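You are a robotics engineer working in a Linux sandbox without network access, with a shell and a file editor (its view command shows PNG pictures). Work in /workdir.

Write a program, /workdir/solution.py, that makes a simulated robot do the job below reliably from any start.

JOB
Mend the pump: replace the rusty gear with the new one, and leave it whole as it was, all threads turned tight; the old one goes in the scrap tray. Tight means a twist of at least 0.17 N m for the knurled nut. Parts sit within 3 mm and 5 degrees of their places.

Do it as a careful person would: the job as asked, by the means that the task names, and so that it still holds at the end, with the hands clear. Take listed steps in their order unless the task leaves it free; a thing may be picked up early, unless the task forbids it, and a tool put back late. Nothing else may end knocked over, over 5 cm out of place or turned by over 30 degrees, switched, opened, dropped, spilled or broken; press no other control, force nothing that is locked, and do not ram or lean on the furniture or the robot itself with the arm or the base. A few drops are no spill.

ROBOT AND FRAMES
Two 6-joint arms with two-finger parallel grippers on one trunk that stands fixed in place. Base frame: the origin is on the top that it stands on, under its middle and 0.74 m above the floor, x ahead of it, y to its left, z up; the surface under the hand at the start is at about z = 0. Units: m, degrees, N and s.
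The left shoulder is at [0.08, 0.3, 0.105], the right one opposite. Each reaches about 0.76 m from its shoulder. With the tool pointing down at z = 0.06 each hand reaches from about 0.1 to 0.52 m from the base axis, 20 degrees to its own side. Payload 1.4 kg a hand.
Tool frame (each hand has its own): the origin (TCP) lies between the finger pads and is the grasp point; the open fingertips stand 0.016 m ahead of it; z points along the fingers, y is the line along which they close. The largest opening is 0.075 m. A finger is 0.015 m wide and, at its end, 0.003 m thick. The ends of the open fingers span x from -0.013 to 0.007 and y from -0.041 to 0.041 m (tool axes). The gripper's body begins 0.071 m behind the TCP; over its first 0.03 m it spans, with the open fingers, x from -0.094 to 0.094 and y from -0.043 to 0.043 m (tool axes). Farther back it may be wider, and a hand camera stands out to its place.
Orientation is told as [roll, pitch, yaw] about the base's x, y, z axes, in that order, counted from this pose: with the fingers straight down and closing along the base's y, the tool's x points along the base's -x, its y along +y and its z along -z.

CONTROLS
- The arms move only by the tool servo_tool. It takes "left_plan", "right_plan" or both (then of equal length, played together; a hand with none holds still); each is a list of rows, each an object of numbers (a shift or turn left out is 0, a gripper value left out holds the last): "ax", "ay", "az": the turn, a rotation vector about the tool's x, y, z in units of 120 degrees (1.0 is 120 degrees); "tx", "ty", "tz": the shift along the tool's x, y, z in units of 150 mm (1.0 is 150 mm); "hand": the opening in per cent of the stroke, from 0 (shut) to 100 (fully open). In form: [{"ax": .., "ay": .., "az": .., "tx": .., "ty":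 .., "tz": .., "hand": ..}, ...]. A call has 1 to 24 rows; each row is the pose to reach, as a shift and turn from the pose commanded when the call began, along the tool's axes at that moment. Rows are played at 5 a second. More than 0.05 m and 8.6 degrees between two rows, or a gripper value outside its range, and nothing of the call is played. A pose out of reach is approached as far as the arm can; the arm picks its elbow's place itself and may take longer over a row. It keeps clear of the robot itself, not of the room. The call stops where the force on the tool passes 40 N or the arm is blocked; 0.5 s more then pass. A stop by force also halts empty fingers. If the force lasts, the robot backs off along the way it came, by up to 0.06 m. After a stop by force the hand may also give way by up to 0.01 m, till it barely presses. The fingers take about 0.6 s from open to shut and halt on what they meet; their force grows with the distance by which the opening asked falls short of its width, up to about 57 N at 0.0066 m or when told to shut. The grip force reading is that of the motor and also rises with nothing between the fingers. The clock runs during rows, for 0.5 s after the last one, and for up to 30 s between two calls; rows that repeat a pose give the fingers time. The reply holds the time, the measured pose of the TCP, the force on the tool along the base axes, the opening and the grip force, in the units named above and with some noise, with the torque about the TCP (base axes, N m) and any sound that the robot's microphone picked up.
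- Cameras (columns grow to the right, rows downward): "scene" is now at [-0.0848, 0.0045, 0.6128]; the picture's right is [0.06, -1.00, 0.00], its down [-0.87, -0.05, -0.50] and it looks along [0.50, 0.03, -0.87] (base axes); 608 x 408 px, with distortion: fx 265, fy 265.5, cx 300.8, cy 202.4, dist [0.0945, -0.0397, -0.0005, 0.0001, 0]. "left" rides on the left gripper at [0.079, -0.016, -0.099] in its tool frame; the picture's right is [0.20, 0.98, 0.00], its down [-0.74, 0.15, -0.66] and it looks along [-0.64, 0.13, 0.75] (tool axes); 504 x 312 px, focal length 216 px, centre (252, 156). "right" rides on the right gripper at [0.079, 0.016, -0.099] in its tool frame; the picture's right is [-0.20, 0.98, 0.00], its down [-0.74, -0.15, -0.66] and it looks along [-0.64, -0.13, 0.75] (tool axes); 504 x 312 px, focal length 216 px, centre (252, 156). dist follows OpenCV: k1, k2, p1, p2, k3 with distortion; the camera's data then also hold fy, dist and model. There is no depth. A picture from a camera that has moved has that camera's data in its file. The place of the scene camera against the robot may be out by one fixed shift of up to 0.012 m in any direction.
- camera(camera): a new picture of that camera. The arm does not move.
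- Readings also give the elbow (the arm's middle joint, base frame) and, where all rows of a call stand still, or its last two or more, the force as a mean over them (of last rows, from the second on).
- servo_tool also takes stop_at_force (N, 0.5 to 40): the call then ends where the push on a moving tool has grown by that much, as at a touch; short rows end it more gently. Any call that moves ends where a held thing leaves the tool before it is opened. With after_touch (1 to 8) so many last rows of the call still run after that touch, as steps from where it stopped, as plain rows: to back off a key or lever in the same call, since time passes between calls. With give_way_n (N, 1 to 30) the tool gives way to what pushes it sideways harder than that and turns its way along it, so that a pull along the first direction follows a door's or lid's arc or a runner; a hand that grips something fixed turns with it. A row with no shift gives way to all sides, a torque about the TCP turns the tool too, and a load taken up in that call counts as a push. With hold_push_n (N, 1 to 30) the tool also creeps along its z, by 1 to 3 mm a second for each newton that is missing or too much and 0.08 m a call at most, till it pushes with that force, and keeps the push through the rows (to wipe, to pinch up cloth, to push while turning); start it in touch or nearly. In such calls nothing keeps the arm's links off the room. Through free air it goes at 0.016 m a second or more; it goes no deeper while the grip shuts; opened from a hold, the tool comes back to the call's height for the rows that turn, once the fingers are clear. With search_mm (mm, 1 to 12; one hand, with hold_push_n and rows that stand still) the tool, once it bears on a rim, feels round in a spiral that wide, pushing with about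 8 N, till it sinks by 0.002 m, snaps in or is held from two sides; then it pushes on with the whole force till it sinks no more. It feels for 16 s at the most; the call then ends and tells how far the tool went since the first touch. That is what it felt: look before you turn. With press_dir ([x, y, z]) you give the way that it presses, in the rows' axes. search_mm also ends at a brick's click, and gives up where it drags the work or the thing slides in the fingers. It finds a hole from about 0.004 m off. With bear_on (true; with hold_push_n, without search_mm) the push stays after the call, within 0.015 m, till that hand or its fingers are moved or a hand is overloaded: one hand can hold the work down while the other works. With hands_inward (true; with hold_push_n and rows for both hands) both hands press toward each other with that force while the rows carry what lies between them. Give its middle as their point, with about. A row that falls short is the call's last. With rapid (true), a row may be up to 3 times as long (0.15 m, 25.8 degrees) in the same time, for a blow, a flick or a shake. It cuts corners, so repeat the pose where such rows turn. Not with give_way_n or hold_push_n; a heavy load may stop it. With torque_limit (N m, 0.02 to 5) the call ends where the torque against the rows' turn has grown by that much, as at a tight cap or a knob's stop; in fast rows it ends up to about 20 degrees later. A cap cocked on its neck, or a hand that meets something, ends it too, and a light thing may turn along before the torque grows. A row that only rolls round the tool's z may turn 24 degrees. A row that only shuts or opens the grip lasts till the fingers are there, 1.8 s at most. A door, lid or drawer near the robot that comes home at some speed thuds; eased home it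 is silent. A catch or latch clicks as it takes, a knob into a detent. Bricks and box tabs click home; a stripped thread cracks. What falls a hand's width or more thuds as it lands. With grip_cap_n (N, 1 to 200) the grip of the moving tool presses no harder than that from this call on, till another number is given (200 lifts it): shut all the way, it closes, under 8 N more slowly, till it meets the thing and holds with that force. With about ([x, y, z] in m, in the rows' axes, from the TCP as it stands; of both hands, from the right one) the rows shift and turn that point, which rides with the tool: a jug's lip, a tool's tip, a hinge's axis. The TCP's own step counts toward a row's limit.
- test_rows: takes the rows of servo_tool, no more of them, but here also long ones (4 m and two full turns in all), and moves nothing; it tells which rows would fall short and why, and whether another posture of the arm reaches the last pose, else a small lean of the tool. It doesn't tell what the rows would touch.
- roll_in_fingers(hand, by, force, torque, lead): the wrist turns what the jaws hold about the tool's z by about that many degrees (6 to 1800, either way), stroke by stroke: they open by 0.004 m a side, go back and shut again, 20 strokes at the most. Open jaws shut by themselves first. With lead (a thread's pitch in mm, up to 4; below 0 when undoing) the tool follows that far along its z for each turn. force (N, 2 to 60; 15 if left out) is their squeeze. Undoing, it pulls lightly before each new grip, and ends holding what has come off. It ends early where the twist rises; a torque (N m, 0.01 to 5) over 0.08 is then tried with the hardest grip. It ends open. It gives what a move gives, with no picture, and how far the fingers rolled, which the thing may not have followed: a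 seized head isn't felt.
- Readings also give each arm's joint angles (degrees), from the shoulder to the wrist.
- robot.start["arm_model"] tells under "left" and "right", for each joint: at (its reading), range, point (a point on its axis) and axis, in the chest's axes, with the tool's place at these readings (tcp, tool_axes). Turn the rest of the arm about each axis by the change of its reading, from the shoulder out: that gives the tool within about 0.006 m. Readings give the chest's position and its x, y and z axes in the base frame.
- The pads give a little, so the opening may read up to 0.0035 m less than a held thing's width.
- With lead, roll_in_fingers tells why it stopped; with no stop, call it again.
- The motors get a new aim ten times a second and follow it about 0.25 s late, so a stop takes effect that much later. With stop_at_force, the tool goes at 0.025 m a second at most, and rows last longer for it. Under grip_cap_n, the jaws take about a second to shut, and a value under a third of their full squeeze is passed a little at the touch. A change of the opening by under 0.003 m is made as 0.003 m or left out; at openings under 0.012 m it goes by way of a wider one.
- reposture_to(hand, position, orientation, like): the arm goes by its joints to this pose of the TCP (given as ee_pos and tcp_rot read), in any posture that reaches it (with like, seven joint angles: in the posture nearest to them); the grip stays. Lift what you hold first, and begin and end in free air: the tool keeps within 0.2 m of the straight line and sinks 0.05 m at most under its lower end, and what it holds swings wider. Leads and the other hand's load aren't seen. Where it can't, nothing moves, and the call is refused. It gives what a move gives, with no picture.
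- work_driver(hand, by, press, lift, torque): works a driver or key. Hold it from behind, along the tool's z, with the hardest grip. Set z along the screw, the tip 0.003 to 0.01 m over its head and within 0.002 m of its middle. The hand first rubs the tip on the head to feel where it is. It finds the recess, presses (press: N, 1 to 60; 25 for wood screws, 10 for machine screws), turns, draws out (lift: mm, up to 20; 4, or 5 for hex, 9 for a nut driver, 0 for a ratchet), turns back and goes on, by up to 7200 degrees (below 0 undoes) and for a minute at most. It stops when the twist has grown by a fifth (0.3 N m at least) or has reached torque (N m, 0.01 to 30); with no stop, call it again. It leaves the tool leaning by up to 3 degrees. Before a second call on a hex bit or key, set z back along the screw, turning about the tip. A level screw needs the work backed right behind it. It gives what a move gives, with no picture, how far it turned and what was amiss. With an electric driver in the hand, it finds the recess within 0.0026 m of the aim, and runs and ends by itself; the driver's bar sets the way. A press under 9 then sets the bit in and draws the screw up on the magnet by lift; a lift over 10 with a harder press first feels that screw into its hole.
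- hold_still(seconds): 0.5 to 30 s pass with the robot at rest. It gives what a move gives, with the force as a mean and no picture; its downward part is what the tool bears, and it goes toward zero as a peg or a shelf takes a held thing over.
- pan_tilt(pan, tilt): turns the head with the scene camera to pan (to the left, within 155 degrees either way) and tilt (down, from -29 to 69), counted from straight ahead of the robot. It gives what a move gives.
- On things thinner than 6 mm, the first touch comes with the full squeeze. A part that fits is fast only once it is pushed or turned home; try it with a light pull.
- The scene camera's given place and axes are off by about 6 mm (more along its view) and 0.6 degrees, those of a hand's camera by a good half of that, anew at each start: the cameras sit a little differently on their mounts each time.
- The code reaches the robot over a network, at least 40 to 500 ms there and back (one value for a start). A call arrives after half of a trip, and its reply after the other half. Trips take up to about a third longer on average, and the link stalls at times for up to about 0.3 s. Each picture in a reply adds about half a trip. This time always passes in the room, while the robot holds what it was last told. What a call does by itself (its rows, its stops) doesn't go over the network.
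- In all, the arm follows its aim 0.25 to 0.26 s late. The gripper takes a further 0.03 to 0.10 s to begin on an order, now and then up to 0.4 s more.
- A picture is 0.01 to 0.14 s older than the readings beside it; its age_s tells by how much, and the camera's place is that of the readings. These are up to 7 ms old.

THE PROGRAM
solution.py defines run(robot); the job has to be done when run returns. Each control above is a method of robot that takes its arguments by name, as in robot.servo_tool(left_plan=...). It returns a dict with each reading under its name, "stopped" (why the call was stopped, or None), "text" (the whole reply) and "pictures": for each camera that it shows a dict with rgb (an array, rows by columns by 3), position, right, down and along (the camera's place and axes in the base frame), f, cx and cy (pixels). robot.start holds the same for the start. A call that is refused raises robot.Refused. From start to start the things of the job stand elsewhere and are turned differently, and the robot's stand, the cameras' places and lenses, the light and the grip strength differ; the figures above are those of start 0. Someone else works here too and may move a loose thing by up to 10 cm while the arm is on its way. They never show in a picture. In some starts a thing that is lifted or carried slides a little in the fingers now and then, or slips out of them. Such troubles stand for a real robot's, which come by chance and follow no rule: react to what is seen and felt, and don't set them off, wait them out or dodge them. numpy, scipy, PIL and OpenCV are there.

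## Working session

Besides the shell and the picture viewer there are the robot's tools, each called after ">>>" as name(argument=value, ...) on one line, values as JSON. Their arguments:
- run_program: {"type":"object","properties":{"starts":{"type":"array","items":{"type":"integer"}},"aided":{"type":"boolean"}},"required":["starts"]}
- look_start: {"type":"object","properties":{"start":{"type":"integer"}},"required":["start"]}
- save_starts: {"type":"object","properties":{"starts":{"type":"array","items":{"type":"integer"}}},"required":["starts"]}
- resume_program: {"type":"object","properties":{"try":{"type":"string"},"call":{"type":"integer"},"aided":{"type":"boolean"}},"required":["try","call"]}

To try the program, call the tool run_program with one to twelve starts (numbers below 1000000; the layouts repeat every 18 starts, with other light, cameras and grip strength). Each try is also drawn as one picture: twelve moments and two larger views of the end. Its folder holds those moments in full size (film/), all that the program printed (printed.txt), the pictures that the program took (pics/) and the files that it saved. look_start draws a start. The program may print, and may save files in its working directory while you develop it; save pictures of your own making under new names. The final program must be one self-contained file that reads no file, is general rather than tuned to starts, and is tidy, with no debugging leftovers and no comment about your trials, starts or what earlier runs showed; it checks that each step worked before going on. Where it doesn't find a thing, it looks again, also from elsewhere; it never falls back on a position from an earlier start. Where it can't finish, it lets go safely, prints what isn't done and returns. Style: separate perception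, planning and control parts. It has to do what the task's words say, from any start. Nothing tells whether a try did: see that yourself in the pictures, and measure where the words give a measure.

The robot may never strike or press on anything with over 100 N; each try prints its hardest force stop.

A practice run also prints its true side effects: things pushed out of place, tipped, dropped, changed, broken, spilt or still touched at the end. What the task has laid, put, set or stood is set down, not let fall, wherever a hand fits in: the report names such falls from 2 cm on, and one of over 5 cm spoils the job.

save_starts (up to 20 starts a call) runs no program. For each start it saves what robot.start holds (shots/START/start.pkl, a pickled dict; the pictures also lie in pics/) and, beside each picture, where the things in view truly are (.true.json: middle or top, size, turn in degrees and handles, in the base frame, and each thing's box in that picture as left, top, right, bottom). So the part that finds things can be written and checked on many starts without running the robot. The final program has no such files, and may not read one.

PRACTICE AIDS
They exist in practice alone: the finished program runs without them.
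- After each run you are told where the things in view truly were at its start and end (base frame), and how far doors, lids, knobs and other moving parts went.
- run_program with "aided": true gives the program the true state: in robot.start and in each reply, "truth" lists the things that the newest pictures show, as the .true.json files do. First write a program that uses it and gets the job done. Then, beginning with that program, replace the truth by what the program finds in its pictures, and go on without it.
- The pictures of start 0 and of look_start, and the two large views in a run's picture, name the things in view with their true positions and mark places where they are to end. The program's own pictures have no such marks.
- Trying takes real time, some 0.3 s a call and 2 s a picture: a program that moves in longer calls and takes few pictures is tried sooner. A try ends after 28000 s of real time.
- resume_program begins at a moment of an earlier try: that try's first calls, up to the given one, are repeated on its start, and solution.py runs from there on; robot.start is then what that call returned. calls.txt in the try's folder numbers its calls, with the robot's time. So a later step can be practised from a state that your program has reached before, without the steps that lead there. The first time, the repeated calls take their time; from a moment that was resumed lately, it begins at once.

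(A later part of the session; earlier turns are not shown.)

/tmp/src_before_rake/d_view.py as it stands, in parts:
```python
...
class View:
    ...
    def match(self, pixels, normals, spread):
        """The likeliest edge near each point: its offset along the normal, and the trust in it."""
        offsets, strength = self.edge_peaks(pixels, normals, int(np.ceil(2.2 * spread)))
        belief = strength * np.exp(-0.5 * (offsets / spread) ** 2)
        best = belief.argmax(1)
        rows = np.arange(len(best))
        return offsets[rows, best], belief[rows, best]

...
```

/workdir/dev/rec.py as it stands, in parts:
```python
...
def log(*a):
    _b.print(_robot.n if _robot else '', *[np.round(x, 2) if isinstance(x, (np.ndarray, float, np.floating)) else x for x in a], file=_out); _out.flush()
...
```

```bash
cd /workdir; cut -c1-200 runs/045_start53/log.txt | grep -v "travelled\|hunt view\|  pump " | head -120
```

```text
284 ===== 12 screw on the first nut clock 569.1 cpu 1
284 TROUBLE 3 screw on the first nut | resumed | once
284 CHECKPOINT t3 call 284
287    rise first nut -0.62 0.11 0.06 T:(280,164,8 y-30 t180) (236,44,0 y4 t0)
289    rise first nut 12.83 0.33 0.13 T:(280,164,8 y-30 t180) (236,44,0 y4 t0)
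293    lead 0 1.97 [279.88 166.41  20.94] 179.52
295    spot sprocket  0.36 [224.56 105.9    2.02   0.7    0.01] [ 1.22  2.6  -0.17  0.01  0.    1.89] T:(224,102,0 y-91 t0)
297    spot sprocket  0.46 [223.7  104.51   0.69  -0.99   0.04] [-0.86 -1.39 -1.33  0.02  0.03 -1.69] T:(224,102,0 y-91 t0)
297    CLOSE first nut 1.74 [280.07 166.65  20.1 ] 177.03 10.87
297 grip first nut pinch 0 lean 130.13 tool tilt 47.0 heading -69.25 o 40.5
299    spot first nut fallen 0.34 [280.38 166.6   31.58  51.96 177.72] [ 0.25  0.56 -0.45 -0.67 -0.39  0.25] T:(280,164,8 y-30 t180) (236,44,0 y4 t0)
301    spot first nut fallen 0.38 [279.24 169.33  32.9   19.37 178.27] [-1.14  2.74  1.32 -0.64 -0.47  0.02] T:(280,164,8 y-30 t180) (236,44,0 y4 t0)
303    settled [-1.01 -0.42  1.    0.04 -0.23 -0.09] 1
304 at grip [-0.68 -0.97 -1.6   0.41 -0.2  -0.42]
305 closed on first nut 23.0 60.2
307    in hand first nut 0.39 [ 0.07 -0.01 -0.04 -0.01  0.03  0.07] 0.44 [ 2.16 -0.28 -5.13  0.07 -6.13  0.5 ]
307    held at [-58.5   69.7   46.39] 178.03 hold [-10.52   0.29   1.38] T:(283,163,21 y-21 t176) (236,44,0 y4 t0)
307 parking first nut [188.91 -58.39  14.37] tilt 93.46 lean 129.46
310    in hand first nut 0.29 [-0.38 -0.78  0.02  0.01  0.07  3.13] 0.43 [-2.45 -1.    3.81  0.02  2.12  4.91]
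310    held at [-153.48 -162.26   36.23] 92.42 hold [-13.03  -0.7    5.22] T:(197,-56,8 y-78 t97) (236,44,0 y4 t0)
310 parking first nut [188.89 -58.4   13.51] tilt 91.37 lean 127.37
312    in hand first nut 0.38 [-0.19 -0.02  0.17 -0.02 -0.06  0.14] 0.44 [-0.81  0.12  1.45 -0.08  0.98 -0.12]
312    held at [-153.7  -160.87   41.14] 92.41 hold [-13.22  -0.72   5.39] T:(197,-54,13 y-73 t97) (236,44,0 y4 t0)
314 lowered [ 1.14 -1.09  8.61 -0.06 -1.14 -0.4 ] [-1.6  0.4  4.4] -0.52
316 parking first nut [159.26  87.48  13.54] tilt 91.43 lean 127.43
320    in hand first nut 0.38 [-0.33 -0.12  0.07  0.03 -0.28  0.18] 0.42 [-1.21  0.05  1.54  0.03  0.1  -0.57]
320    held at [-177.96  -13.58   41.07] 92.56 hold [-13.36  -0.82   5.29] T:(156,81,17 y138 t98) (236,44,0 y4 t0)
322 lowered [ 0.4  -2.8   4.78 -1.02  0.26  0.11] [-0.7  1.2  3.9] -0.62
328    spot sprocket  0.33 [223.35 104.76   0.62  -0.43   0.  ] [-0.34  0.25 -0.07  0.    0.    0.56] T:(224,102,0 y-91 t0)
330    lead 0 1.86 [152.62  80.03  12.01] 92.64
334    spot second nut  0.55 [235.83  45.19  -0.29  -0.05   0.07] [ 0.2   2.03 -0.03 -0.05 -0.05  0.07] T:(153,78,-5 y144 t90) (236,44,0 y4 t0)
334    spot sprocket  0.34 [223.59 104.64   0.32  -0.46   0.01] [-0.11  0.13 -0.37 -0.   -0.01  0.53] T:(224,102,0 y-91 t0)
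336    spot sprocket  0.29 [223.63 103.75  -0.12  -0.14   0.02] [-0.06 -0.76 -0.81 -0.01  0.02  0.85] T:(224,102,0 y-91 t0)
336    CLOSE first nut 2.07 [152.25  79.91  12.47] 93.24 -42.79
337 grip first nut pinch 0 lean 81.36 tool tilt 19.1 heading -124.39 o 40.5
339    spot first nut fallen 0.38 [ 157.43   88.77   13.86 -136.59   91.96] [-1.43 -1.07  0.72 -0.83  1.07 -0.27] T:(153,78,-5 y144 t90) (236,44,0 y4 t0)
341    spot first nut fallen 0.33 [ 158.1    87.92   14.54 -136.5    90.9 ] [ 0.66 -0.85  0.68 -1.03  0.38 -0.6 ] T:(153,78,-5 y144 t90) (236,44,0 y4 t0)
342    settled [ 0.69  0.43  0.45 -0.08  0.06  0.29] 1
343 at grip [ 0.27  0.37 -2.12 -0.17 -0.05  0.09]
344 closed on first nut 24.8 60.4
346    in hand first nut 0.35 [ 0.4   0.35  0.14 -0.04  0.04  0.8 ] 0.35 [-1.54  0.7   2.5   0.   -3.27  2.3 ]
346    held at [-180.74  -15.94   25.52] 90.42 hold [18.32  0.33 14.91] T:(154,76,6 y146 t90) (236,44,0 y4 t0)
347 parking first nut [156.44  10.83   4.77] tilt 33.3 lean 81.3
349    in hand first nut 0.47 [-0.52  0.5   0.9  -0.05 -1.37  1.26] 0.55 [-1.78  0.8   2.87 -0.1  -2.73  1.91]
349    held at [-183.03  -89.27   33.36] 32.63 hold [17.4   0.48 15.67] T:(154,11,22 y-168 t33) (236,44,0 y4 t0)
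352 lowered [-0.38 -0.41  1.66 -0.52  0.33  0.18] [ 0.1 -0.6  3.7] -3.5
359    spot second nut  0.69 [235.8   45.47  -0.12  -0.     0.  ] [-0.03  0.28  0.17  0.    0.    0.12] T:(139,-1,0 y-118 t90) (236,44,0 y4 t0)
361    lead 0 1.62 [138.36  -1.18  10.1 ] 84.89
365    spot second nut  0.63 [234.8   41.77   1.26  -0.54   0.11] [-1.   -3.7   1.37 -0.09 -0.07 -0.42] T:(139,-1,0 y-118 t90) (236,44,0 y4 t0)
367    CLOSE first nut 1.58 [136.68  -1.73  14.44] 86.83 -36.91
368 grip first nut pinch 0 lean 62.83 tool tilt 24.0 heading -121.1 o 40.5
370    spot first nut fallen 0.35 [ 144.39    8.93   14.24 -124.4    87.01] [ 1.55  0.44  0.46  0.09 -0.2  -0.16] T:(139,-1,0 y-118 t90) (236,44,0 y4 t0)
372    spot first nut fallen 0.35 [ 144.01    8.93   14.71 -124.97   86.58] [-0.38  0.    0.46 -0.17  0.54 -0.11] T:(139,-1,0 y-118 t90) (236,44,0 y4 t0)
373    settled [-0.19 -0.68  0.61 -0.19 -0.11  0.14] 1
374 at grip [ 1.34  0.66  0.46 -0.18  0.    0.47]
375 closed on first nut 23.0 59.9
377    in hand first nut 0.36 [ 0.28  0.17  0.02 -0.02 -0.15  0.44] 0.38 [ 0.79  0.13 -0.98  0.01 -0.35  0.52]
377    held at [-194.82  -94.64   25.01] 86.38 hold [16.79  0.05 22.81] T:(140,-3,10 y-109 t90) (236,44,0 y4 t0)
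378 parking first nut [154.03   8.21   2.18] tilt 14.56 lean 62.56
381    in hand first nut 0.52 [-0.21  0.08  0.38 -0.04 -0.73  0.01] 0.54 [ 0.2  -0.04  0.33 -0.1   0.99 -0.8 ]
381    held at [-184.26  -91.77   30.91] 14.63 hold [16.3  -0.03 23.17] T:(156,12,25 y-132 t19) (236,44,0 y4 t0)
384 lowered [-0.6  -1.47  2.1  -0.59 -0.07 -0.13] [0.4 1.4 5.5] -3.5
388    spot first nut  0.52 [155.59   9.49   1.72  -1.18   0.19] [  2.05   3.05  -0.98   0.1    0.22 134.75] T:(157,12,0 y-132 t0) (236,44,0 y4 t0)
389 grip first nut pinch 0 lean 0.0 tool tilt 0.0 heading -75.93 o 40.5
391    spot first nut  0.47 [ 155.51   10.96    1.47 -135.58    0.06] [-0.08  1.46 -0.26  0.02  0.05  0.35] T:(157,12,0 y-132 t0) (236,44,0 y4 t0)
394    spot first nut  0.51 [ 156.32   11.08    2.34 -136.07    0.04] [ 0.73  1.59  0.62 -0.03 -0.02 -0.14] T:(157,12,0 y-132 t0) (236,44,0 y4 t0)
395 grip first nut pinch 0 lean 0.0 tool tilt 0.0 heading -75.93 o 40.5
397    spot first nut  0.5 [155.53   9.83   0.2   -0.08   0.01] [ -0.79  -1.25  -2.14   0.01   0.01 135.86] T:(157,12,0 y-132 t0) (236,44,0 y4 t0)
399    spot first nut  0.45 [156.21  10.09   0.55   0.07   0.02] [  0.67   0.25   0.35   0.01   0.03 136.  ] T:(157,12,0 y-132 t0) (236,44,0 y4 t0)
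399 TROUBLE 4 screw on the first nut | the first nut has moved | once > screw_on > put_in > fetch > pick_up
399 CHECKPOINT t4 call 399
402 grip first nut pinch 0 lean 0.0 tool tilt 0.0 heading -75.93 o 40.5
404    spot first nut  0.48 [ 155.72   10.38    0.55 -135.58    0.02] [ 0.19  0.54  0.35 -0.01  0.01  0.36] T:(157,12,0 y-132 t0) (236,44,0 y4 t0)
407    spot first nut  0.63 [402.71  32.79  -0.46  -0.     0.  ] [247.18  22.95  -0.66  -0.     0.   135.93] T:(157,12,0 y-132 t0) (236,44,0 y4 t0)
407 grip first nut pinch 0 lean 0.0 tool tilt 0.0 heading -30.93 o 40.5
409    spot first nut  0.17 [ 383.87   24.65   -0.76 -135.93    0.01] [-18.84  -8.13  -0.3    0.     0.     0.  ] T:(157,12,0 y-132 t0) (236,44,0 y4 t0)
411    spot first nut  0.19 [ 384.59   25.11   -0.72 -135.96    0.  ] [-18.12  -7.67  -0.26   0.     0.    -0.03] T:(157,12,0 y-132 t0) (236,44,0 y4 t0)
416    spot first nut  0.59 [ 401.26   32.02   -0.35 -135.96    0.  ] [-1.44 -0.76  0.11  0.   -0.   -0.03] T:(157,12,0 y-132 t0) (236,44,0 y4 t0)
416 grip first nut pinch 0 lean 0.0 tool tilt 0.0 heading -30.93 o 40.5
418    spot first nut  0.16 [ 383.75   24.85   -0.65 -135.86    0.01] [-17.51  -7.17  -0.3    0.01   0.     0.07] T:(157,12,0 y-132 t0) (236,44,0 y4 t0)
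420    spot first nut  0.2 [ 384.73   25.36   -0.56 -135.97    0.01] [-16.53  -6.67  -0.2   -0.     0.01  -0.04] T:(157,12,0 y-132 t0) (236,44,0 y4 t0)
425    spot first nut  0.61 [ 401.5    31.33   -0.49 -136.01    0.01] [ 0.24 -0.69 -0.13  0.   -0.   -0.08] T:(157,12,0 y-132 t0) (236,44,0 y4 t0)
425 grip first nut pinch 0 lean 0.0 tool tilt 0.0 heading -30.93 o 40.5
427    spot first nut  0.16 [ 383.79   24.26   -0.71 -135.94    0.01] [-17.71  -7.07  -0.22   0.     0.01  -0.01] T:(157,12,0 y-132 t0) (236,44,0 y4 t0)
429    spot first nut  0.19 [ 348.71 -185.81   -0.07    0.02    0.01] [ -52.79 -217.14    0.42   -0.     -0.01  135.95] T:(157,12,0 y-132 t0) (236,44,0 y4 t0)
434    spot first nut  0.62 [ 402.51   31.57   -0.33 -135.99    0.01] [ 1.01  0.24  0.16  0.01 -0.   -0.06] T:(157,12,0 y-132 t0) (236,44,0 y4 t0)
434 grip first nut pinch 0 lean 0.0 tool tilt 0.0 heading -30.93 o 40.5
436    spot first nut  0.22 [ 415.23 -147.14    0.12   -0.3     0.01] [  12.72 -178.71    0.45   -0.01   -0.01  135.63] T:(157,12,0 y-132 t0) (236,44,0 y4 t0)
438    spot first nut  0.2 [ 384.1    24.77   -0.47 -135.93    0.01] [-18.41  -6.8   -0.14   0.     0.01   0.  ] T:(157,12,0 y-132 t0) (236,44,0 y4 t0)
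443    spot first nut  0.59 [ 401.63   31.74   -0.33 -135.97    0.01] [-0.88  0.17  0.    0.01 -0.   -0.04] T:(157,12,0 y-132 t0) (236,44,0 y4 t0)
443 TROUBLE 5 screw on the first nut | the first nut does not stay put | once > screw_on > put_in > fetch > pick_up
443 CHECKPOINT t5 call 443
445 grip first nut pinch 0 lean 0.0 tool tilt 0.0 heading -30.93 o 40.5
447    spot first nut  0.17 [ 383.87   23.88   -0.73 -135.9     0.01] [-17.76  -7.86  -0.4    0.     0.01   0.03] T:(157,12,0 y-132 t0) (236,44,0 y4 t0)
449    spot first nut  0.19 [ 349.24 -186.69   -0.08    0.06    0.01] [ -52.39 -218.43    0.25   -0.     -0.01  135.99] T:(157,12,0 y-132 t0) (236,44,0 y4 t0)
454    spot first nut  0.6 [ 401.3    31.99   -0.24 -135.96    0.01] [-0.33  0.25  0.09  0.01 -0.   -0.03] T:(157,12,0 y-132 t0) (236,44,0 y4 t0)
454 grip first nut pinch 0 lean 0.0 tool tilt 0.0 heading -30.93 o 40.5
456    spot first nut  0.16 [ 383.49   24.37   -0.59 -135.85    0.01] [-17.81  -7.63  -0.35   0.     0.     0.08] T:(157,12,0 y-132 t0) (236,44,0 y4 t0)
458    spot first nut  0.18 [ 384.36   25.42   -0.36 -135.89    0.01] [-16.94  -6.57  -0.12   0.     0.01   0.04] T:(157,12,0 y-132 t0) (236,44,0 y4 t0)
463    spot first nut  0.6 [ 402.56   31.25   -0.2  -135.98    0.  ] [ 1.26 -0.74  0.04  0.   -0.   -0.05] T:(157,12,0 y-132 t0) (236,44,0 y4 t0)
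463 grip first nut pinch 0 lean 0.0 tool tilt 0.0 heading -30.93 o 40.5
465    spot first nut  0.17 [ 383.53   24.32   -0.43 -135.95    0.01] [-19.02  -6.93  -0.23   0.     0.    -0.02] T:(157,12,0 y-132 t0) (236,44,0 y4 t0)
467    spot first nut  0.18 [ 384.67   25.14   -0.35 -135.99    0.01] [-17.89  -6.11  -0.15   0.     0.01  -0.06] T:(157,12,0 y-132 t0) (236,44,0 y4 t0)
472    spot first nut  0.62 [ 402.11   32.79    0.02 -135.93    0.01] [-0.45  1.53  0.22  0.   -0.    0.  ] T:(157,12,0 y-132 t0) (236,44,0 y4 t0)
472 grip first nut pinch 0 lean 0.0 tool tilt 0.0 heading -30.93 o 40.5
474    spot first nut  0.17 [ 383.25   24.44   -0.27 -135.86    0.  ] [-18.85  -8.34  -0.29   0.     0.     0.07] T:(157,12,0 y-132 t0) (236,44,0 y4 t0)
476    spot first nut  0.2 [ 384.61   25.26   -0.13 -135.92    0.01] [-17.5   -7.52  -0.15   0.     0.01   0.01] T:(157,12,0 y-132 t0) (236,44,0 y4 t0)
481    spot first nut  0.6 [ 400.92   32.17    0.17 -135.95    0.01] [-1.19 -0.62  0.14  0.   -0.   -0.02] T:(157,12,0 y-132 t0) (236,44,0 y4 t0)
481 grip first nut pinch 0 lean 0.0 tool tilt 0.0 heading -30.93 o 40.5
483    spot first nut  0.17 [ 408.08 -132.31   -0.04   -0.26    0.01] [   7.17 -164.48   -0.21   -0.01   -0.01  135.67] T:(157,12,0 y-132 t0) (236,44,0 y4 t0)
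485    spot first nut  0.18 [ 384.42   25.23    0.09 -135.93    0.  ] [-16.5   -6.94  -0.08   0.     0.    -0.  ] T:(157,12,0 y-132 t0) (236,44,0 y4 t0)
490    spot first nut  0.58 [ 402.45   31.52    0.26 -135.97    0.  ] [ 1.53 -0.65  0.09  0.   -0.   -0.04] T:(157,12,0 y-132 t0) (236,44,0 y4 t0)
490 TROUBLE 6 screw on the first nut | the first nut does not stay put | once > screw_on > put_in > fetch > pick_up
490 CHECKPOINT t6 call 490
492 grip first nut pinch 0 lean 0.0 tool tilt 0.0 heading -30.93 o 40.5
494    spot first nut  0.16 [ 382.92   24.14    0.01 -135.95    0.01] [-19.53  -7.38  -0.25   0.01   0.    -0.02] T:(157,12,0 y-132 t0) (236,44,0 y4 t0)
496    spot first nut  0.19 [ 385.22   24.44    0.14 -135.95    0.01] [-17.22  -7.08  -0.12   0.     0.01  -0.02] T:(157,12,0 y-132 t0) (236,44,0 y4 t0)
501    spot first nut  0.61 [ 402.04   31.15    0.38 -135.96    0.01] [-0.41 -0.37  0.12  0.   -0.   -0.03] T:(157,12,0 y-132 t0) (236,44,0 y4 t0)
501 grip first nut pinch 0 lean 0.0 tool tilt 0.0 heading -30.93 o 40.5
503    spot first nut  0.16 [ 383.51   24.45    0.11 -135.96    0.01] [-18.53  -6.7   -0.26   0.     0.01  -0.03] T:(157,12,0 y-132 t0) (236,44,0 y4 t0)
```

```bash
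cd /workdir && cat src/d_z_find.py; sed -n 150,334p src/c_models.py
```

```text
# ======================================================================================
# Perception: finding things on the bench. Poses here are in the base frame.
# ======================================================================================

CELL = 3 * MM
GRID = np.dstack(np.meshgrid(np.arange(0.08, 0.62, CELL), np.arange(-0.45, 0.56, CELL), indexing='ij'))


def in_camera(view, bodies):
    back = inv(view.place)
    return [(shape, back @ T) for shape, T in bodies]


def from_above(view, height, bodies=()):
    """The pixels of a level grid at this height, and which of them show neither a known body nor the robot."""
    points = apply(inv(view.place), np.dstack([GRID, np.full(GRID.shape[:2], height)]))
    pixels = view.project(points)
    shown = (points[..., 2] > 0.05) & view.inside(pixels)
    on_bench = points[shown] * view.place[2, 3] / (view.place[2, 3] - height)
    shown[shown] = ~view.hidden(on_bench, view.blockers + in_camera(view, bodies), 3 * MM)
    return pixels, shown


def likeness(colours, tint):
    """From 0 to 1: how well these colours (red, yellow, light) show the tint."""
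    along = colours[..., :2] @ tint / norm(tint) ** 2
    aside = np.linalg.norm(colours[..., :2] - along[..., None] * tint, axis=-1)
    return np.clip(1.6 * along - 0.5, 0, 1) * np.exp(-(aside / (0.06 + 0.3 * norm(tint))) ** 2)


def hints(view, thing, bodies=(), count=4):
    """Places (x, y) where a patch of the thing's size stands out, the likeliest first: by its tint, or, as steel
    mirrors the colours round it, by edges that run all ways."""
    pixels, shown = from_above(view, 0.6 * thing.height, bodies)
    size = np.sqrt(thing.half.prod()) / CELL

    def mean(values, spread, floor):
        share = cv2.GaussianBlur(shown.astype(float), (0, 0), spread)
        return cv2.GaussianBlur(values * shown, (0, 0), spread) / np.maximum(share, floor)

    if thing.is_steel:
        xx, yy, xy = (mean(values, 0.8 * size, 0.7) for values in view.sample(view.grain, pixels).transpose(2, 0, 1))
        response = 2 * ((xx + yy) / 2 - np.hypot((xx - yy) / 2, xy))
    else:
        tinted = likeness(view.sample(view.colours, pixels), thing.tint)
        response = mean(tinted, 0.5 * size, 0.7) - 1.3 * mean(tinted, 1.5 * size, 0.3)
    peaks = (response >= cv2.dilate(response, np.ones((9, 9)))) & (response > 0.08)
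    return GRID[peaks][np.argsort(-response[peaks])[:count]]


def locate(view, thing, guesses, bodies=(), reach=15 * MM, loose=2 * MM, tries=3):
    """Fits a thing that stands near one of the guessed poses, its height out by `loose`. Returns pose and score."""
    back, others = inv(view.place), in_camera(view, bodies)
    doubt = np.r_[6 * MM, 6 * MM, loose, 0.4 * DEG, 0.4 * DEG, 7 * DEG]

    def fitter(T, shift):
        T = view.slid(T, shift, back[:3, 2], thing.middle)
        return view.fit(thing.shape, T, pose(T[:3, 3], back[:3, :3]), doubt, others)

    pixels = int(reach * view.focal[0] / norm(guesses[0][:3, 3] - view.place[:3, 3])) + 2
    T, score = view.search(thing.shape, [back @ T for T in guesses], pixels, fitter, others, tries=tries)
    return view.place @ T, score


def every_yaw(thing, T):
    count = max(1, round(thing.period / min(10 * DEG, 4 * MM / thing.radius + 5 * DEG)))
    return [moved(T, by=UP * thing.period * k / count) for k in range(count)]


def discover(view, thing, bodies=(), heights=(0.0,), count=4):
    """Every (pose, score) at which the thing might stand in this picture, the best first."""
    found = []
    for x, y in hints(view, thing, bodies, count):
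        guesses = [T for z in heights for T in every_yaw(thing, pose([x, y, z]))]
        found.append(locate(view, thing, guesses, bodies, 10 * MM + 0.3 * thing.radius))
    return sorted(found, key=lambda fit: -fit[1])


def find_upright(view, thing, bench):
    """Pose and score of a loose thing that stands upright: near its known place, or else anywhere in the picture."""
    bodies, found = bench.bodies(thing), [(None, 0.0)]
    if thing.place is not None:
        shares = (-0.33, 0, 0.33) if 0 < thing.period < 90 * DEG else (0,)
        found = [locate(view, thing, [thing.place @ spin(share * thing.period) for share in shares], bodies, 18 * MM)]
    if found[0][1] < thing.good_fit + 0.05:
        heights = (0.0, bench.rest.height) if thing in (bench.plate, bench.cover) else (0.0,)
        others = [other.place[:2, 3] for other in bench.loose_parts(thing)]
        fits = discover(view, thing, [body for body in bodies if body[0] is not bench.rest.shape], heights)
        found += [fit for fit in fits if all(norm(fit[0][:2, 3] - other) > 15 * MM for other in others)]
    return max(found, key=lambda fit: fit[1])


def find_leaflet(views):
    """The pose of the leaflet's foot: a long line with wood before it and white paper behind. None without one."""
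    pale, wood = np.zeros((2, *GRID.shape[:2]), np.float32)
    for view in views:
        pixels, shown = from_above(view, 0.0)
        colours = view.sample(view.colours, pixels)
        pale[shown & (colours[..., 2] > 0.25) & (colours[..., 1] < -0.08)] = 1
        wood[shown & (np.abs(colours[..., :2]) < 0.1).all(2)] = 1
    best, place = 0.3, None
    for yaw in np.arange(-40, 41, 2) * DEG:
        strip = np.zeros((2, 151, 151), np.float32)
        for layer, (first, last) in zip(strip, ((0.5, 4.5), (-4.5, -0.5))):
            corners = box((last - first) / 2, 70, ((last + first) / 2, 0)) @ spin(yaw)[:2, :2].T + 75
            cv2.fillConvexPoly(layer, np.round(corners[:, ::-1]).astype(np.int32), 1.0)
        behind, before = (cv2.filter2D(image, -1, layer / layer.sum(), borderType=cv2.BORDER_CONSTANT)
                          for image, layer in zip((pale - 0.5 * wood, wood), strip))
        response = behind * np.minimum(before + 0.3, 1)
        if response.max() > best:
            best = response.max()
            place = pose([*GRID.reshape(-1, 2)[response.argmax()], 0]) @ spin(yaw) @ pose([-CELL, 0, 0])
    return place


def find_mount(view, tool, opening):
    """The camera's true pose on the tool, from where the fingers show."""
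    gripper, told = gripper_shape(opening), inv(view.place) @ tool
    doubt = np.r_[[4 * MM] * 3, [0.3 * DEG] * 3]

    def fitter(T, shift):
        return view.fit(gripper, told, np.eye(4), doubt, start=view.slid(T, shift, UP), spreads=(3, 2, 1.5, 1, 0.7))

    T, score = view.search(gripper, [moved(told, (0, 0, z * MM)) for z in (-5, 0, 5)], 18, fitter)
    log('mount', score, mmdeg(gap(told, T)))  #dev
    return inv(T if score > 0.35 else told)


def fit_afresh(view, shape, expected, others=()):
    """Pose (in the camera) and score of a large body, while the camera's own pose is still rough."""
    told = inv(view.place) @ expected
    doubt = np.r_[[12 * MM] * 3, [4 * DEG] * 3]

    def fitter(T, shift):
        start = view.swung(T, shift, (0, 0, 0.04))
        return view.fit(shape, told, np.eye(4), doubt, others, start, spreads=(4, 3, 2, 1.5, 1, 0.7))

    guesses = [spin(roll * DEG) @ moved(told, told[:3, 3] * far) for roll in (-6, -2, 2, 6) for far in (-0.05, 0.05)]
    return view.search(shape, guesses, 55, fitter, others, blur=2.0, tries=4)


def fit_in_hand(view, part, hold):
    """Pose in the tool frame and score of a part that is thought to be held so; it may have slid."""
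    expected = view.tool @ hold
    T, score = view.fit(part.shape, expected, view.tool, np.r_[1.5 * MM, 0.4 * MM, 0.8 * MM, 0.6 * DEG, 1.5 * DEG, 4 * DEG])
    doubt = np.r_[3 * MM, 0.5 * MM, 4 * MM, 0.8 * DEG, 6 * DEG, 8 * DEG]

    def fitter(guess, shift):
        start = view.slid(guess, shift, view.tool[:3, 0], part.middle)
        return view.fit(part.shape, expected, view.tool, doubt, start=start)

    guesses = [view.tool @ pose(rotation=turn([0, pitch * DEG, 0])) @ hold @ spin(share * part.period)
               for pitch in (-12, -6, 0, 6, 12) for share in ((-0.33, 0, 0.33) if part.is_round and part.period else (0,))]
    slid, better = view.search(part.shape, guesses, 10, fitter)
    log('   in hand', part.name, score, mmdeg(gap(hold, inv(view.tool) @ T)), better, mmdeg(gap(hold, inv(view.tool) @ slid)))  #dev
    return (inv(view.tool) @ slid, better) if better > score + 0.12 else (inv(view.tool) @ T, score)


def rise_on_pump(view, part, bench):
    """How far above its seat a part sits on its pins, how it is tilted there, and the fit's score."""
    others, seat = in_camera(view, [(bench.pump_shape(part), bench.pump.place)]), inv(view.place) @ bench.pump.place @ part.seat
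    seats = every_yaw(part, np.eye(4)) if part.is_round else [np.eye(4)]
    rises = np.arange(-1 * MM, part.mouth - part.seat[2, 3], 0.8 * MM)
    poses = [seat @ pose(UP * rise) @ turned for rise in rises for turned in seats]
    T = max(poses, key=lambda T: view.score(part.shape, T, view.visible(part.shape, T, others)))
    doubt = np.r_[0.25 * MM, 0.25 * MM, 2 * MM, 1 * DEG, 1 * DEG, 3 * DEG]
    T, score = view.fit(part.shape, T, T, doubt, others, spreads=(1.5, 1.0, 0.7))
    return (inv(seat) @ T)[2, 3], tilt_of(inv(seat) @ T), score


def drive_gear_yaw(view, bench):
    """How the drive gear is turned in the open pump, and the fit's score."""
    gear, pump = bench.drive_gear, inv(view.place) @ bench.pump.place
    others, doubt = [(bench.pump_shape(), pump)], np.r_[[0.3 * MM] * 3, 0.3 * DEG, 0.3 * DEG, 6 * DEG]
    guesses = [pump @ T for T in every_yaw(gear, pose([0, SHAFT_Y * MM, bench.new_gear.seat[2, 3]]))]
    T, score = max((view.fit(gear.shape, T, T, doubt, others) for T in guesses), key=lambda fit: fit[1])
    return yaw_of(inv(pump) @ T), score
                  limb(wrist, apply(tool, [-0.044, 0, -0.1]), 0.06), prism(box(45, 50, (-25, 0)), -70, 20).at(tool)]
    return Shape(lofts, 20 * MM)


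STEEL, RUST, BRASS, BLUE = (-0.17, -0.22), (0.2, 0), (0.04, 0.42), (-0.46, -0.5)
RED, TAN, WHITE = (0.72, -0.05), (0.02, 0.14), (-0.18, -0.25)


class Thing:
    """`tint` is its (red, yellow) against the bench's wood; it looks the same after a turn by `period` degrees; it
    counts as seen where a fit scores `good_fit`."""

    def __init__(self, name, lofts, tint, period=360, good_fit=0.33, spacing=1.5 * MM):
        self.name, self.lofts, self.period, self.good_fit = name, lofts, period * DEG, good_fit
        self.tint, self.is_steel = np.array(tint), tint == STEEL
        self.shape = Shape(lofts, spacing)
        corners = self.shape.corners
        self.half = np.abs(corners[:, :2]).max(0)
        self.radius, self.height = np.hypot(*corners[:, :2].T).max(), corners[:, 2].max()
        self.middle = np.array([0, 0, self.height / 2])
        self.place = None
        self.fallen = False         # whether it may lie otherwise than upright
        self.leads = []             # points (x, y) where it may be, before it has been seen

    def put_at(self, place):
        self.place = place if self.fallen and tilt_of(place) > 3 * DEG else level(place)

    def turned_like(self, place, other):
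        """Of the poses that look the same as `place`, the one nearest to `other`."""
        yaw = yaw_of(inv(place) @ other)
        return place @ spin(yaw - wrap(yaw, self.period) if self.period else yaw)


class Pinch:
    """A way to hold a part (mm): the fingers close along its x (a round part's: any radius) or its z on a point
    where it is `width` wide, and which then lies `depth` ahead of the TCP."""

    def __init__(self, point, axis, width, depth):
        self.point, self.axis, self.width, self.depth = np.array(point) * MM, axis, width * MM, depth * MM
        self.wide, self.snug = self.width + 15 * MM, self.width + 9 * MM       # openings with much and with little room
        self.tcp = self.point + UP * self.depth                                # for a tool that points straight down

    def fits(self, opening):
        """Whether shut fingers that stand so far apart can be holding it."""
        return max(0.4 * MM, self.width - 5.5 * MM) < opening < self.width + 2 * MM


class Part(Thing):
    """A part of the pump (mm and degrees). `seat` is its place there, which fits it again after a turn by `key`; it
    enters with its underside at the height `mouth`, in the first of its pinches, the tool best at the heading
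    `approach`. Turned over about the height `waist` it looks much the same, and quite the same if `two_faced`.
    Lying any way up, it counts as found where `evidence` of its outline and its `markings` fits the pictures."""

    def __init__(self, name, lofts, tint, period, good_fit, evidence, seat, key, mouth, approach, pinches, waist,
                 two_faced=False, markings=()):
        super().__init__(name, lofts, tint, period, good_fit)
        self.marked, self.evidence = Shape([*lofts, *markings]), evidence * MM
        self.seat, self.key, self.mouth, self.approach = pose(np.array(seat) * MM), key * DEG, mouth * MM, approach * DEG
        self.pinches = [Pinch(*values) for values in pinches]
        self.pinch = self.pinches[0]
        self.turned_over = pose(UP * 2 * waist * MM, np.diag([-1.0, 1.0, -1.0]))
        self.is_round, self.two_faced = period < 90, two_faced
        self.mounted, self.rise = True, 0.0     # whether it is on its pins, and how far above its seat if not on it
        self.last_place = None                  # where it was when it last got lost
        self.upside_down = False                # whether a two-faced part is thought to be so
        self.misses = []                        # where the fingers did not find it
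        self.bad_grips = []                     # tool poses in which the hand could not take it

    def lose(self, place):
        self.mounted, self.fallen, self.upside_down = False, True, False
        self.place, self.last_place = None, place
        if self.is_round and self.period:
            self.key = self.period

    @property
    def is_lost(self):
        return self.fallen and self.place is None

    def mount(self, rise, tilt=0.0):
        self.mounted, self.fallen, self.place = True, False, None
        self.rise = 0.0 if rise < 2 * MM and tilt < 3.5 * DEG else max(rise, 2 * MM)


def gear(name, tint):
    pinches = [((0, 0, 27), 'x', 12, 10.5), ((0, 0, 10), 'x', 35, 7), ((0, 0, 16.6), 'z', 33.2, 7)]
    return Part(name, gear_lofts(), tint, period=36, good_fit=0.34, evidence=85, seat=(0, -SHAFT_Y, 26), key=36,
                mouth=46, approach=-36, pinches=pinches, waist=10)


def wear_plate():
    pinches = [((0, y, 2.3), 'x', 56.5, 7.5) for y in (0, 14, -14)]
    pinches += [((x, y, 2.3), 'z', 4.6, 8) for x, y in ((20, 0), (-20, 0), (0, 35), (0, -35))]
    return Part('wear plate', plate_lofts(), BRASS, period=180, good_fit=0.5, evidence=165, seat=(0, 0, 46), key=360,
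                mouth=86, approach=-90, pinches=pinches, waist=2.3, two_faced=True)


def cover():
    pinches = [((0, y, 5), 'x', 50.5, 13.8) for y in (3, 14, -14)]
    pinches += [((x, y, 4.8), 'z', 9.6, 10) for x, y in ((19, 0), (-19, 0), (0, 42), (0, -42))]
    return Part('cover', cover_lofts(), BLUE, period=360, good_fit=0.45, evidence=165, seat=(0, 0, 51), key=360,
                mouth=86, approach=-90, pinches=pinches, waist=4.8)


def nut(name, y):
    pinches = [((0, 0, 18), 'x', 25.5, 10), ((0, 0, 6), 'x', 17.4, 10), ((0, 0, 12), 'z', 23.9, 7)]
    return Part(name, nut_lofts(), STEEL, period=0, good_fit=0.48, evidence=34, seat=(0, y, 61), key=15,
                mouth=73.5, approach=60, pinches=pinches, waist=18.15, markings=knurl_lofts())


def sprocket():
    pinches = [((0, 0, 5), 'x', 34.5, 11), ((0, 0, 5.1), 'z', 10.2, 7)]
    return Part('sprocket', sprocket_lofts(), STEEL, period=30, good_fit=0.35, evidence=46, seat=(0, SHAFT_Y, 74), key=360,
                mouth=86, approach=-90, pinches=pinches, waist=5.1, two_faced=True)


SPROCKET_HUB = Pinch((0, 0, 8.6), 'x', 21.3, 14.6)      # the fingertips stand on the teeth, so they cannot slide down


class Bench:
    """What is known to stand where. A part is mounted in the pump, or has a place, or is in the hand or lost."""

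    def __init__(self):
        self.old_gear, self.new_gear = gear('rusty gear', RUST), gear('new gear', STEEL)
        self.plate, self.cover, self.sprocket = wear_plate(), cover(), sprocket()
        self.nuts = [nut('first nut', STUD_Y), nut('second nut', -STUD_Y)]
        self.parts = [self.old_gear, self.new_gear, self.plate, self.cover, *self.nuts, self.sprocket]
        self.new_gear.mounted = False
        self.shapes = {}
        self.pump = Thing('pump', self.pump_shape().lofts, BLUE)
        self.pump_mean = None       # the pump's pose over all sightings; pump.place is that of the latest
        self.drive_gear = Thing('drive gear', teeth_lofts(), STEEL, 36)
        self.tray = Thing('scrap tray', tray_lofts(), RED, 180, 0.38, 3 * MM)
        self.rest = Thing('ribbed rest', rest_lofts(), TAN, 180, 0.35, 3 * MM)
        self.leaflet = Thing('leaflet', leaflet_lofts(), WHITE, spacing=20 * MM)
        self.robot = []
        self.shunned = []           # points (x, y) where a part could not be set down

    def pump_shape(self, without=None):
        """The housing with what is mounted on it."""
        parts = [part for part in self.parts[2:] if part.mounted and part is not without]
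        key = tuple(part.name for part in parts)
        if key not in self.shapes:
            self.shapes[key] = Shape(housing_lofts() + [loft for part in parts for loft in placed(part.lofts, part.seat)])
        return self.shapes[key]

    def loose_things(self, without=None):
        return [thing for thing in (self.tray, self.rest, *(part for part in self.parts if not part.mounted))
                if thing.place is not None and thing is not without]

    def loose_parts(self, without=None):
        return [thing for thing in self.loose_things(without) if thing in self.parts]

    def supports(self, without=None):
        """(shape, pose) of everything on which a part could lie."""
        pump = [] if self.pump.place is None or without is self.pump else [(self.pump_shape(without), self.pump.place)]
        return pump + [(thing.shape, thing.place) for thing in self.loose_things(without)]

    def walls(self):
        return self.robot + ([] if self.leaflet.place is None else [(self.leaflet.shape, self.leaflet.place)])

    def bodies(self, without=None):
        """(shape, pose) of everything that is in the way."""
        return self.supports(without) + self.walls()

    def adopt(self, part, place):
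        """Notes where a lost part has been found, which may be on its own pins."""
        seat = self.pump.place @ part.seat
        error = gap(seat, part.turned_like(place, seat))
        if (norm(error[:2]) < 3.5 * MM and -4 * MM < error[2] < part.mouth - part.seat[2, 3]
                and norm(error[3:5]) < 8 * DEG and (part.is_round or abs(error[5]) < 5 * DEG)):
            part.mount(error[2], norm(error[3:5]))
        else:
            part.put_at(part.turned_like(place, part.last_place))

    def lies_on_pump(self, part):
        if part.place is None:
            return False
        x, y, z = np.abs(apply(inv(self.pump.place) @ part.place, part.shape.skin)).T / MM
        return bool(((x < 50) & (y < 90) & (z > 35)).any())

    def in_tray(self, part):
        if part.place is None or self.tray.place is None:
            return False
        middle = apply(inv(self.tray.place) @ part.place, part.middle)
        return bool((np.abs(middle) < (*(self.tray.half - 10 * MM), self.tray.height)).all())
```

```bash
cd /workdir && cat > dev/spotstat.py <<'EOF'
import glob, re, numpy as np, collections
tp = collections.defaultdict(list); fp = collections.defaultdict(list)
for f in sorted(glob.glob('/workdir/runs/*/log.txt')):
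    if int(f.split('/')[-2][:3]) < 28: continue
    for l in open(f):
        m = re.match(r'(\d+)\s+spot ([a-z ]+?)\s+(fallen)?\s*(-?[\d.]+) \[([^\]]*)\] (\[[^\]]*\]|None) T:(.*)', l)
        if not m or m[3]: continue
        name = m[2].replace('first ', '').replace('second ', ''); score = float(m[4]); p = np.array(m[5].split(), float)
        d = None if m[6] == 'None' else np.hypot(*np.array(m[6][1:-1].split(), float)[:2])
        T = [np.array([float(x) for x in t]) for t in re.findall(r'\((-?\d+),(-?\d+),(-?\d+) y(-?\d+) t(-?\d+)\)', m[7])]
        if not T: continue
        ok = any(np.hypot(*(t[:2] - p[:2])) < 22 and (t[4] < 10 or (t[4] > 170 and name in ('sprocket', 'wear plate'))) for t in T)
        (tp if ok else fp)[name].append((score, d, f.split('/')[-2], int(m[1]), p[:3].round(), [t.astype(int).tolist() for t in T]))
for name in tp:
    s = np.array([t[0] for t in tp[name]]); print(name, len(s), 'TP pct', np.percentile(s, [0, 1, 2, 5, 10, 50]).round(2))
    for t in sorted(tp[name], key=lambda t: t[0])[:6]: print('     low ', *t[:5])
    seen = collections.Counter()
    for t in sorted(fp[name], key=lambda t: -t[0]):
        seen[t[2]] += 1
        if seen[t[2]] <= 2 and t[0] > 0.25: print('     FP  ', *t)
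EOF
python3 dev/spotstat.py | cut -c1-190
```

```text
new gear 149 TP pct [0.36 0.37 0.38 0.39 0.43 0.49]
     low  0.36 None 037_start36 13 [ 229. -101.    1.]
     low  0.36 0.9330058949438637 043_start53 185 [287. -57.   1.]
     low  0.38 None 028_start0 13 [ 226. -102.    1.]
     low  0.38 None 030_start27 13 [ 279. -162.    0.]
     low  0.38 0.6307138812488592 037_start36 180 [ 228. -100.    3.]
     low  0.39 0.21633307652783934 028_start0 174 [ 225. -101.    3.]
     FP   0.53 0.6688796603276257 028_start16 187 [231. 133.  -1.] [[203, 134, 0, 157, 0]]
     FP   0.53 0.6296824596572467 028_start16 189 [231. 132.  -1.] [[203, 134, 0, 157, 0]]
     FP   0.53 0.6332456079595026 037_start34 178 [228. 131.  -1.] [[203, 134, 0, 157, 0]]
     FP   0.52 0.2707397274136177 043_start52 172 [228. 129.  -0.] [[203, 134, 0, 157, 0]]
     FP   0.5 0.5661271941887265 037_start34 180 [228. 130.  -1.] [[203, 134, 0, 157, 0]]
     FP   0.5 0.8091971329657563 043_start52 174 [229. 129.  -0.] [[203, 134, 0, 157, 0]]
sprocket 123 TP pct [0.29 0.33 0.35 0.38 0.39 0.45]
     low  0.29 0.7623647421018367 045_start53 336 [224. 104.  -0.]
     low  0.33 0.4220189569201839 045_start53 328 [223. 105.   1.]
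     low  0.34 0.17029386365926402 045_start53 334 [224. 105.   0.]
     low  0.36 0.7831347265956222 043_start53 29 [223. 103.   2.]
     low  0.36 2.8720027855139696 045_start53 295 [225. 106.   2.]
     low  0.38 1.9531000998412753 037_start35 31 [224. 104.   2.]
     FP   0.55 0.5515432893255071 037_start34 493 [247. 197.   1.] [[222, 201, 0, -90, 0]]
     FP   0.54 0.1414213562373095 028_start16 400 [259. 197.   1.] [[231, 198, 0, -89, 0]]
     FP   0.54 0.7648529270389177 037_start34 30 [246. 198.   0.] [[222, 201, 0, -90, 0]]
     FP   0.52 0.5000999900019995 043_start52 29 [247. 198.   1.] [[221, 202, 0, -91, 0]]
     FP   0.5 0.2906888370749727 028_start16 33 [258. 197.   1.] [[231, 198, 0, -89, 0]]
     FP   0.49 0.5742821606144491 043_start52 396 [247. 197.   1.] [[221, 202, 0, -91, 0]]
nut 248 TP pct [0.45 0.49 0.52 0.57 0.59 0.66]
     low  0.45 0.715122367151245 045_start53 399 [156.  10.   1.]
     low  0.47 1.462190138114739 045_start53 391 [156.  11.   1.]
     low  0.48 0.5724508712544685 045_start53 404 [156.  10.   1.]
     low  0.5 1.4787156589419077 045_start53 397 [156.  10.   0.]
     low  0.51 1.7495713760804388 045_start53 394 [156.  11.   2.]
     low  0.52 3.6749149650025914 045_start53 388 [156.   9.   2.]
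     FP   0.73 0.378549864614954 037_start34 69 [259.  80.  -0.] [[237, 85, 0, 71, 0], [340, 100, 61, -90, 0]]
     FP   0.72 0.6120457499239742 037_start34 107 [176. 116.  -0.] [[237, 85, 0, 71, 0], [152, 120, 0, -79, 0]]
     FP   0.71 0.8709190547921202 043_start52 105 [176. 104.   0.] [[237, 86, 0, 70, 0], [152, 109, 0, -79, 0]]
     FP   0.69 0.45453272709454046 028_start16 72 [259.  79.   0.] [[233, 82, 0, 70, 0], [340, 100, 61, -90, 0]]
     FP   0.69 1.0283968105745953 028_start16 109 [175. 127.   1.] [[233, 82, 0, 70, 0], [149, 129, 0, -79, 0]]
     FP   0.69 0.7218032973047436 043_start52 68 [260.  79.   0.] [[237, 86, 0, 70, 0], [340, 100, 61, -90, 0]]
     FP   0.65 9.799438759439237 045_start53 557 [412.  51.   1.] [[157, 12, 0, -132, 0], [236, 44, 0, 4, 0]]
     FP   0.64 1.0890362712049586 045_start53 510 [402.  32.   0.] [[157, 12, 0, -132, 0], [236, 44, 0, 4, 0]]
     FP   0.27 98.45471090811247 030_start31 373 [140.  22.  -0.] [[143, 14, -5, 85, 90], [340, 200, 61, 54, 0]]
     FP   0.26 28.24998584070442 043_start50 9078 [247. 183.  -0.] [[241, 155, 0, -31, 90], [340, 200, 61, -31, 0]]
     FP   0.26 12.997799813814645 043_start50 9091 [238. 200.  -0.] [[241, 155, 0, -31, 90], [340, 200, 61, -31, 0]]
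ribbed rest 75 TP pct [0.39 0.4  0.4  0.41 0.42 0.5 ]
     low  0.39 0.5966573556070519 043_start49 163 [365. 388.   0.]
     low  0.4 0.5456189146281496 028_start15 139 [362. 337.  -1.]
     low  0.4 0.19697715603592209 043_start47 138 [375. 388.   0.]
     low  0.41 1.1646887996370534 028_start13 142 [365. 383.   0.]
     low  0.41 0.44944410108488464 030_start27 141 [360. 288.   0.]
     low  0.41 0.3008321791298265 043_start48 168 [375. 292.  -1.]
     FP   0.6 2.2580079716422614 037_start34 119 [398. 382.  -1.] [[370, 385, 0, -90, 0]]
     FP   0.56 5.903973238421733 028_start5 119 [394. 386.   1.] [[370, 385, 0, -90, 0]]
     FP   0.56 7.2790727431452416 037_start41 125 [394. 387.   1.] [[370, 385, 0, -90, 0]]
     FP   0.54 0.5115662224971466 037_start34 139 [398. 382.  -0.] [[370, 385, 0, -90, 0]]
     FP   0.52 5.411561696959575 043_start52 117 [399. 382.  -0.] [[370, 385, 0, -90, 0]]
     FP   0.51 6.680493993710345 030_start23 146 [394. 386.   1.] [[370, 385, 0, -90, 0]]
     FP   0.5 2.9538110975483858 028_start16 133 [397. 388.  -1.] [[370, 385, 0, -90, 0]]
     FP   0.5 0.5514526271584895 028_start5 137 [394. 387.   1.] [[370, 385, 0, -90, 0]]
     FP   0.47 0.5738466694161429 037_start41 143 [393. 387.   1.] [[370, 385, 0, -90, 0]]
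     FP   0.46 0.11180339887498948 028_start16 150 [397. 388.  -0.] [[370, 385, 0, -90, 0]]
     FP   0.46 0.5500909015790028 043_start52 135 [399. 381.  -0.] [[370, 385, 0, -90, 0]]
     FP   0.44 0.3573513677041128 030_start23 164 [394. 385.   1.] [[370, 385, 0, -90, 0]]
cover 99 TP pct [0.59 0.61 0.61 0.67 0.68 0.72]
     low  0.59 1.0207840124139875 043_start53 134 [328. 340.  17.]
     low  0.61 0.4080441152620633 043_start53 241 [328. 341.  17.]
     low  0.61 0.5060632371551999 043_start53 243 [328. 340.  17.]
     low  0.66 0.5020956084253276 037_start36 129 [329. 385.  17.]
     low  0.67 0.5108815909777921 028_start0 224 [331. 383.  16.]
     low  0.67 0.9433981132056604 037_start36 259 [329. 384.  17.]
     FP   0.77 0.840535543567314 043_start52 231 [355. 382.  17.] [[327, 385, 17, -90, 0]]
     FP   0.76 0.4695742752749558 037_start34 231 [355. 382.  17.] [[327, 384, 17, -90, 0]]
     FP   0.76 0.5124451190127582 037_start41 433 [352. 388.  18.] [[328, 386, 17, -90, 0]]
     FP   0.75 0.9350935782048767 037_start34 125 [354. 382.  17.] [[327, 384, 17, -90, 0]]
     FP   0.74 0.7158910531638176 028_start16 139 [353. 386.  17.] [[327, 384, 17, -90, 0]]
     FP   0.74 1.5682155464093577 028_start16 238 [354. 385.  17.] [[327, 384, 17, -90, 0]]
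     FP   0.74 0.689492567037528 028_start5 125 [351. 386.  18.] [[328, 384, 17, -90, 0]]
     FP   0.74 0.2863564212655271 028_start5 227 [352. 387.  18.] [[328, 384, 17, -90, 0]]
     FP   0.74 0.19697715603592209 030_start23 252 [351. 385.  18.] [[327, 384, 17, -90, 0]]
     FP   0.73 0.688839603971781 030_start23 153 [351. 385.  18.] [[327, 384, 17, -90, 0]]
     FP   0.73 0.3512833614050059 037_start41 131 [351. 388.  18.] [[328, 386, 17, -90, 0]]
     FP   0.73 0.4031128874149275 043_start52 123 [355. 382.  17.] [[326, 385, 17, -90, 0]]
wear plate 115 TP pct [0.69 0.69 0.71 0.72 0.73 0.76]
     low  0.69 0.35341194094144585 043_start53 154 [410. 342.  15.]
     low  0.69 0.20615528128088303 043_start53 217 [410. 342.  15.]
     low  0.71 0.31144823004794875 028_start19 231 [419. 385.  16.]
     low  0.71 0.10816653826391967 030_start27 246 [398. 289.  16.]
     low  0.72 0.4522167621838005 028_start12 240 [417. 288.  14.]
     low  0.72 0.3944616584663204 030_start24 152 [351. 383.  15.]
     FP   0.79 0.6306346010171024 028_start5 199 [433. 386.  17.] [[409, 385, 17, -90, 0]]
     FP   0.79 0.4201190307520001 043_start52 195 [440. 381.  15.] [[410, 385, 17, -90, 0]]
     FP   0.78 0.6700746227100383 030_start23 225 [435. 385.  17.] [[411, 386, 17, -90, 0]]
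     FP   0.78 0.5688585061331157 037_start34 203 [437. 381.  15.] [[409, 385, 17, -90, 0]]
     FP   0.78 0.5126402247190518 037_start41 404 [432. 386.  17.] [[409, 386, 17, -90, 0]]
     FP   0.77 0.7624303246854758 037_start41 150 [432. 386.  17.] [[409, 386, 17, -90, 0]]
     FP   0.77 0.2596150997149434 043_start52 142 [440. 380.  15.] [[410, 385, 17, -90, 0]]
     FP   0.76 0.48373546489791297 028_start5 201 [434. 385.  17.] [[409, 385, 17, -90, 0]]
     FP   0.76 0.5922837157984339 030_start23 171 [435. 384.  17.] [[411, 386, 17, -90, 0]]
     FP   0.75 0.35355339059327373 037_start34 146 [437. 381.  15.] [[409, 385, 17, -90, 0]]
     FP   0.72 0.42941821107167777 028_start16 210 [435. 388.  16.] [[408, 386, 17, -90, 0]]
     FP   0.7 0.6621933252457322 028_start16 157 [435. 387.  16.] [[408, 386, 17, -90, 0]]
scrap tray 50 TP pct [0.47 0.48 0.49 0.49 0.5  0.59]
     low  0.47 8.151128756190765 037_start32 160 [ 369. -171.   -1.]
     low  0.49 12.782214205684397 030_start26 303 [ 365. -170.    2.]
     low  0.49 5.128898517225702 037_start36 160 [ 366. -167.    0.]
     low  0.49 8.285221783392403 037_start40 196 [184. -90.   1.]
     low  0.49 7.476068485507606 043_start46 161 [ 363. -160.   -0.]
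     low  0.5 11.92896055823809 030_start28 160 [ 370. -157.    2.]
     FP   0.67 5.419114318779408 037_start34 159 [ 381. -171.    1.] [[360, -160, 0, -90, 0]]
     FP   0.6 8.106546737051481 028_start16 168 [ 387. -165.    3.] [[360, -160, 0, -90, 0]]
     FP   0.5 2.1160340261914508 043_start52 153 [ 383. -168.   -1.] [[360, -160, 0, -90, 0]]
     FP   0.38 14.947738959454705 037_start34 157 [ 391. -178.   -0.] [[360, -160, 0, -90, 0]]
```

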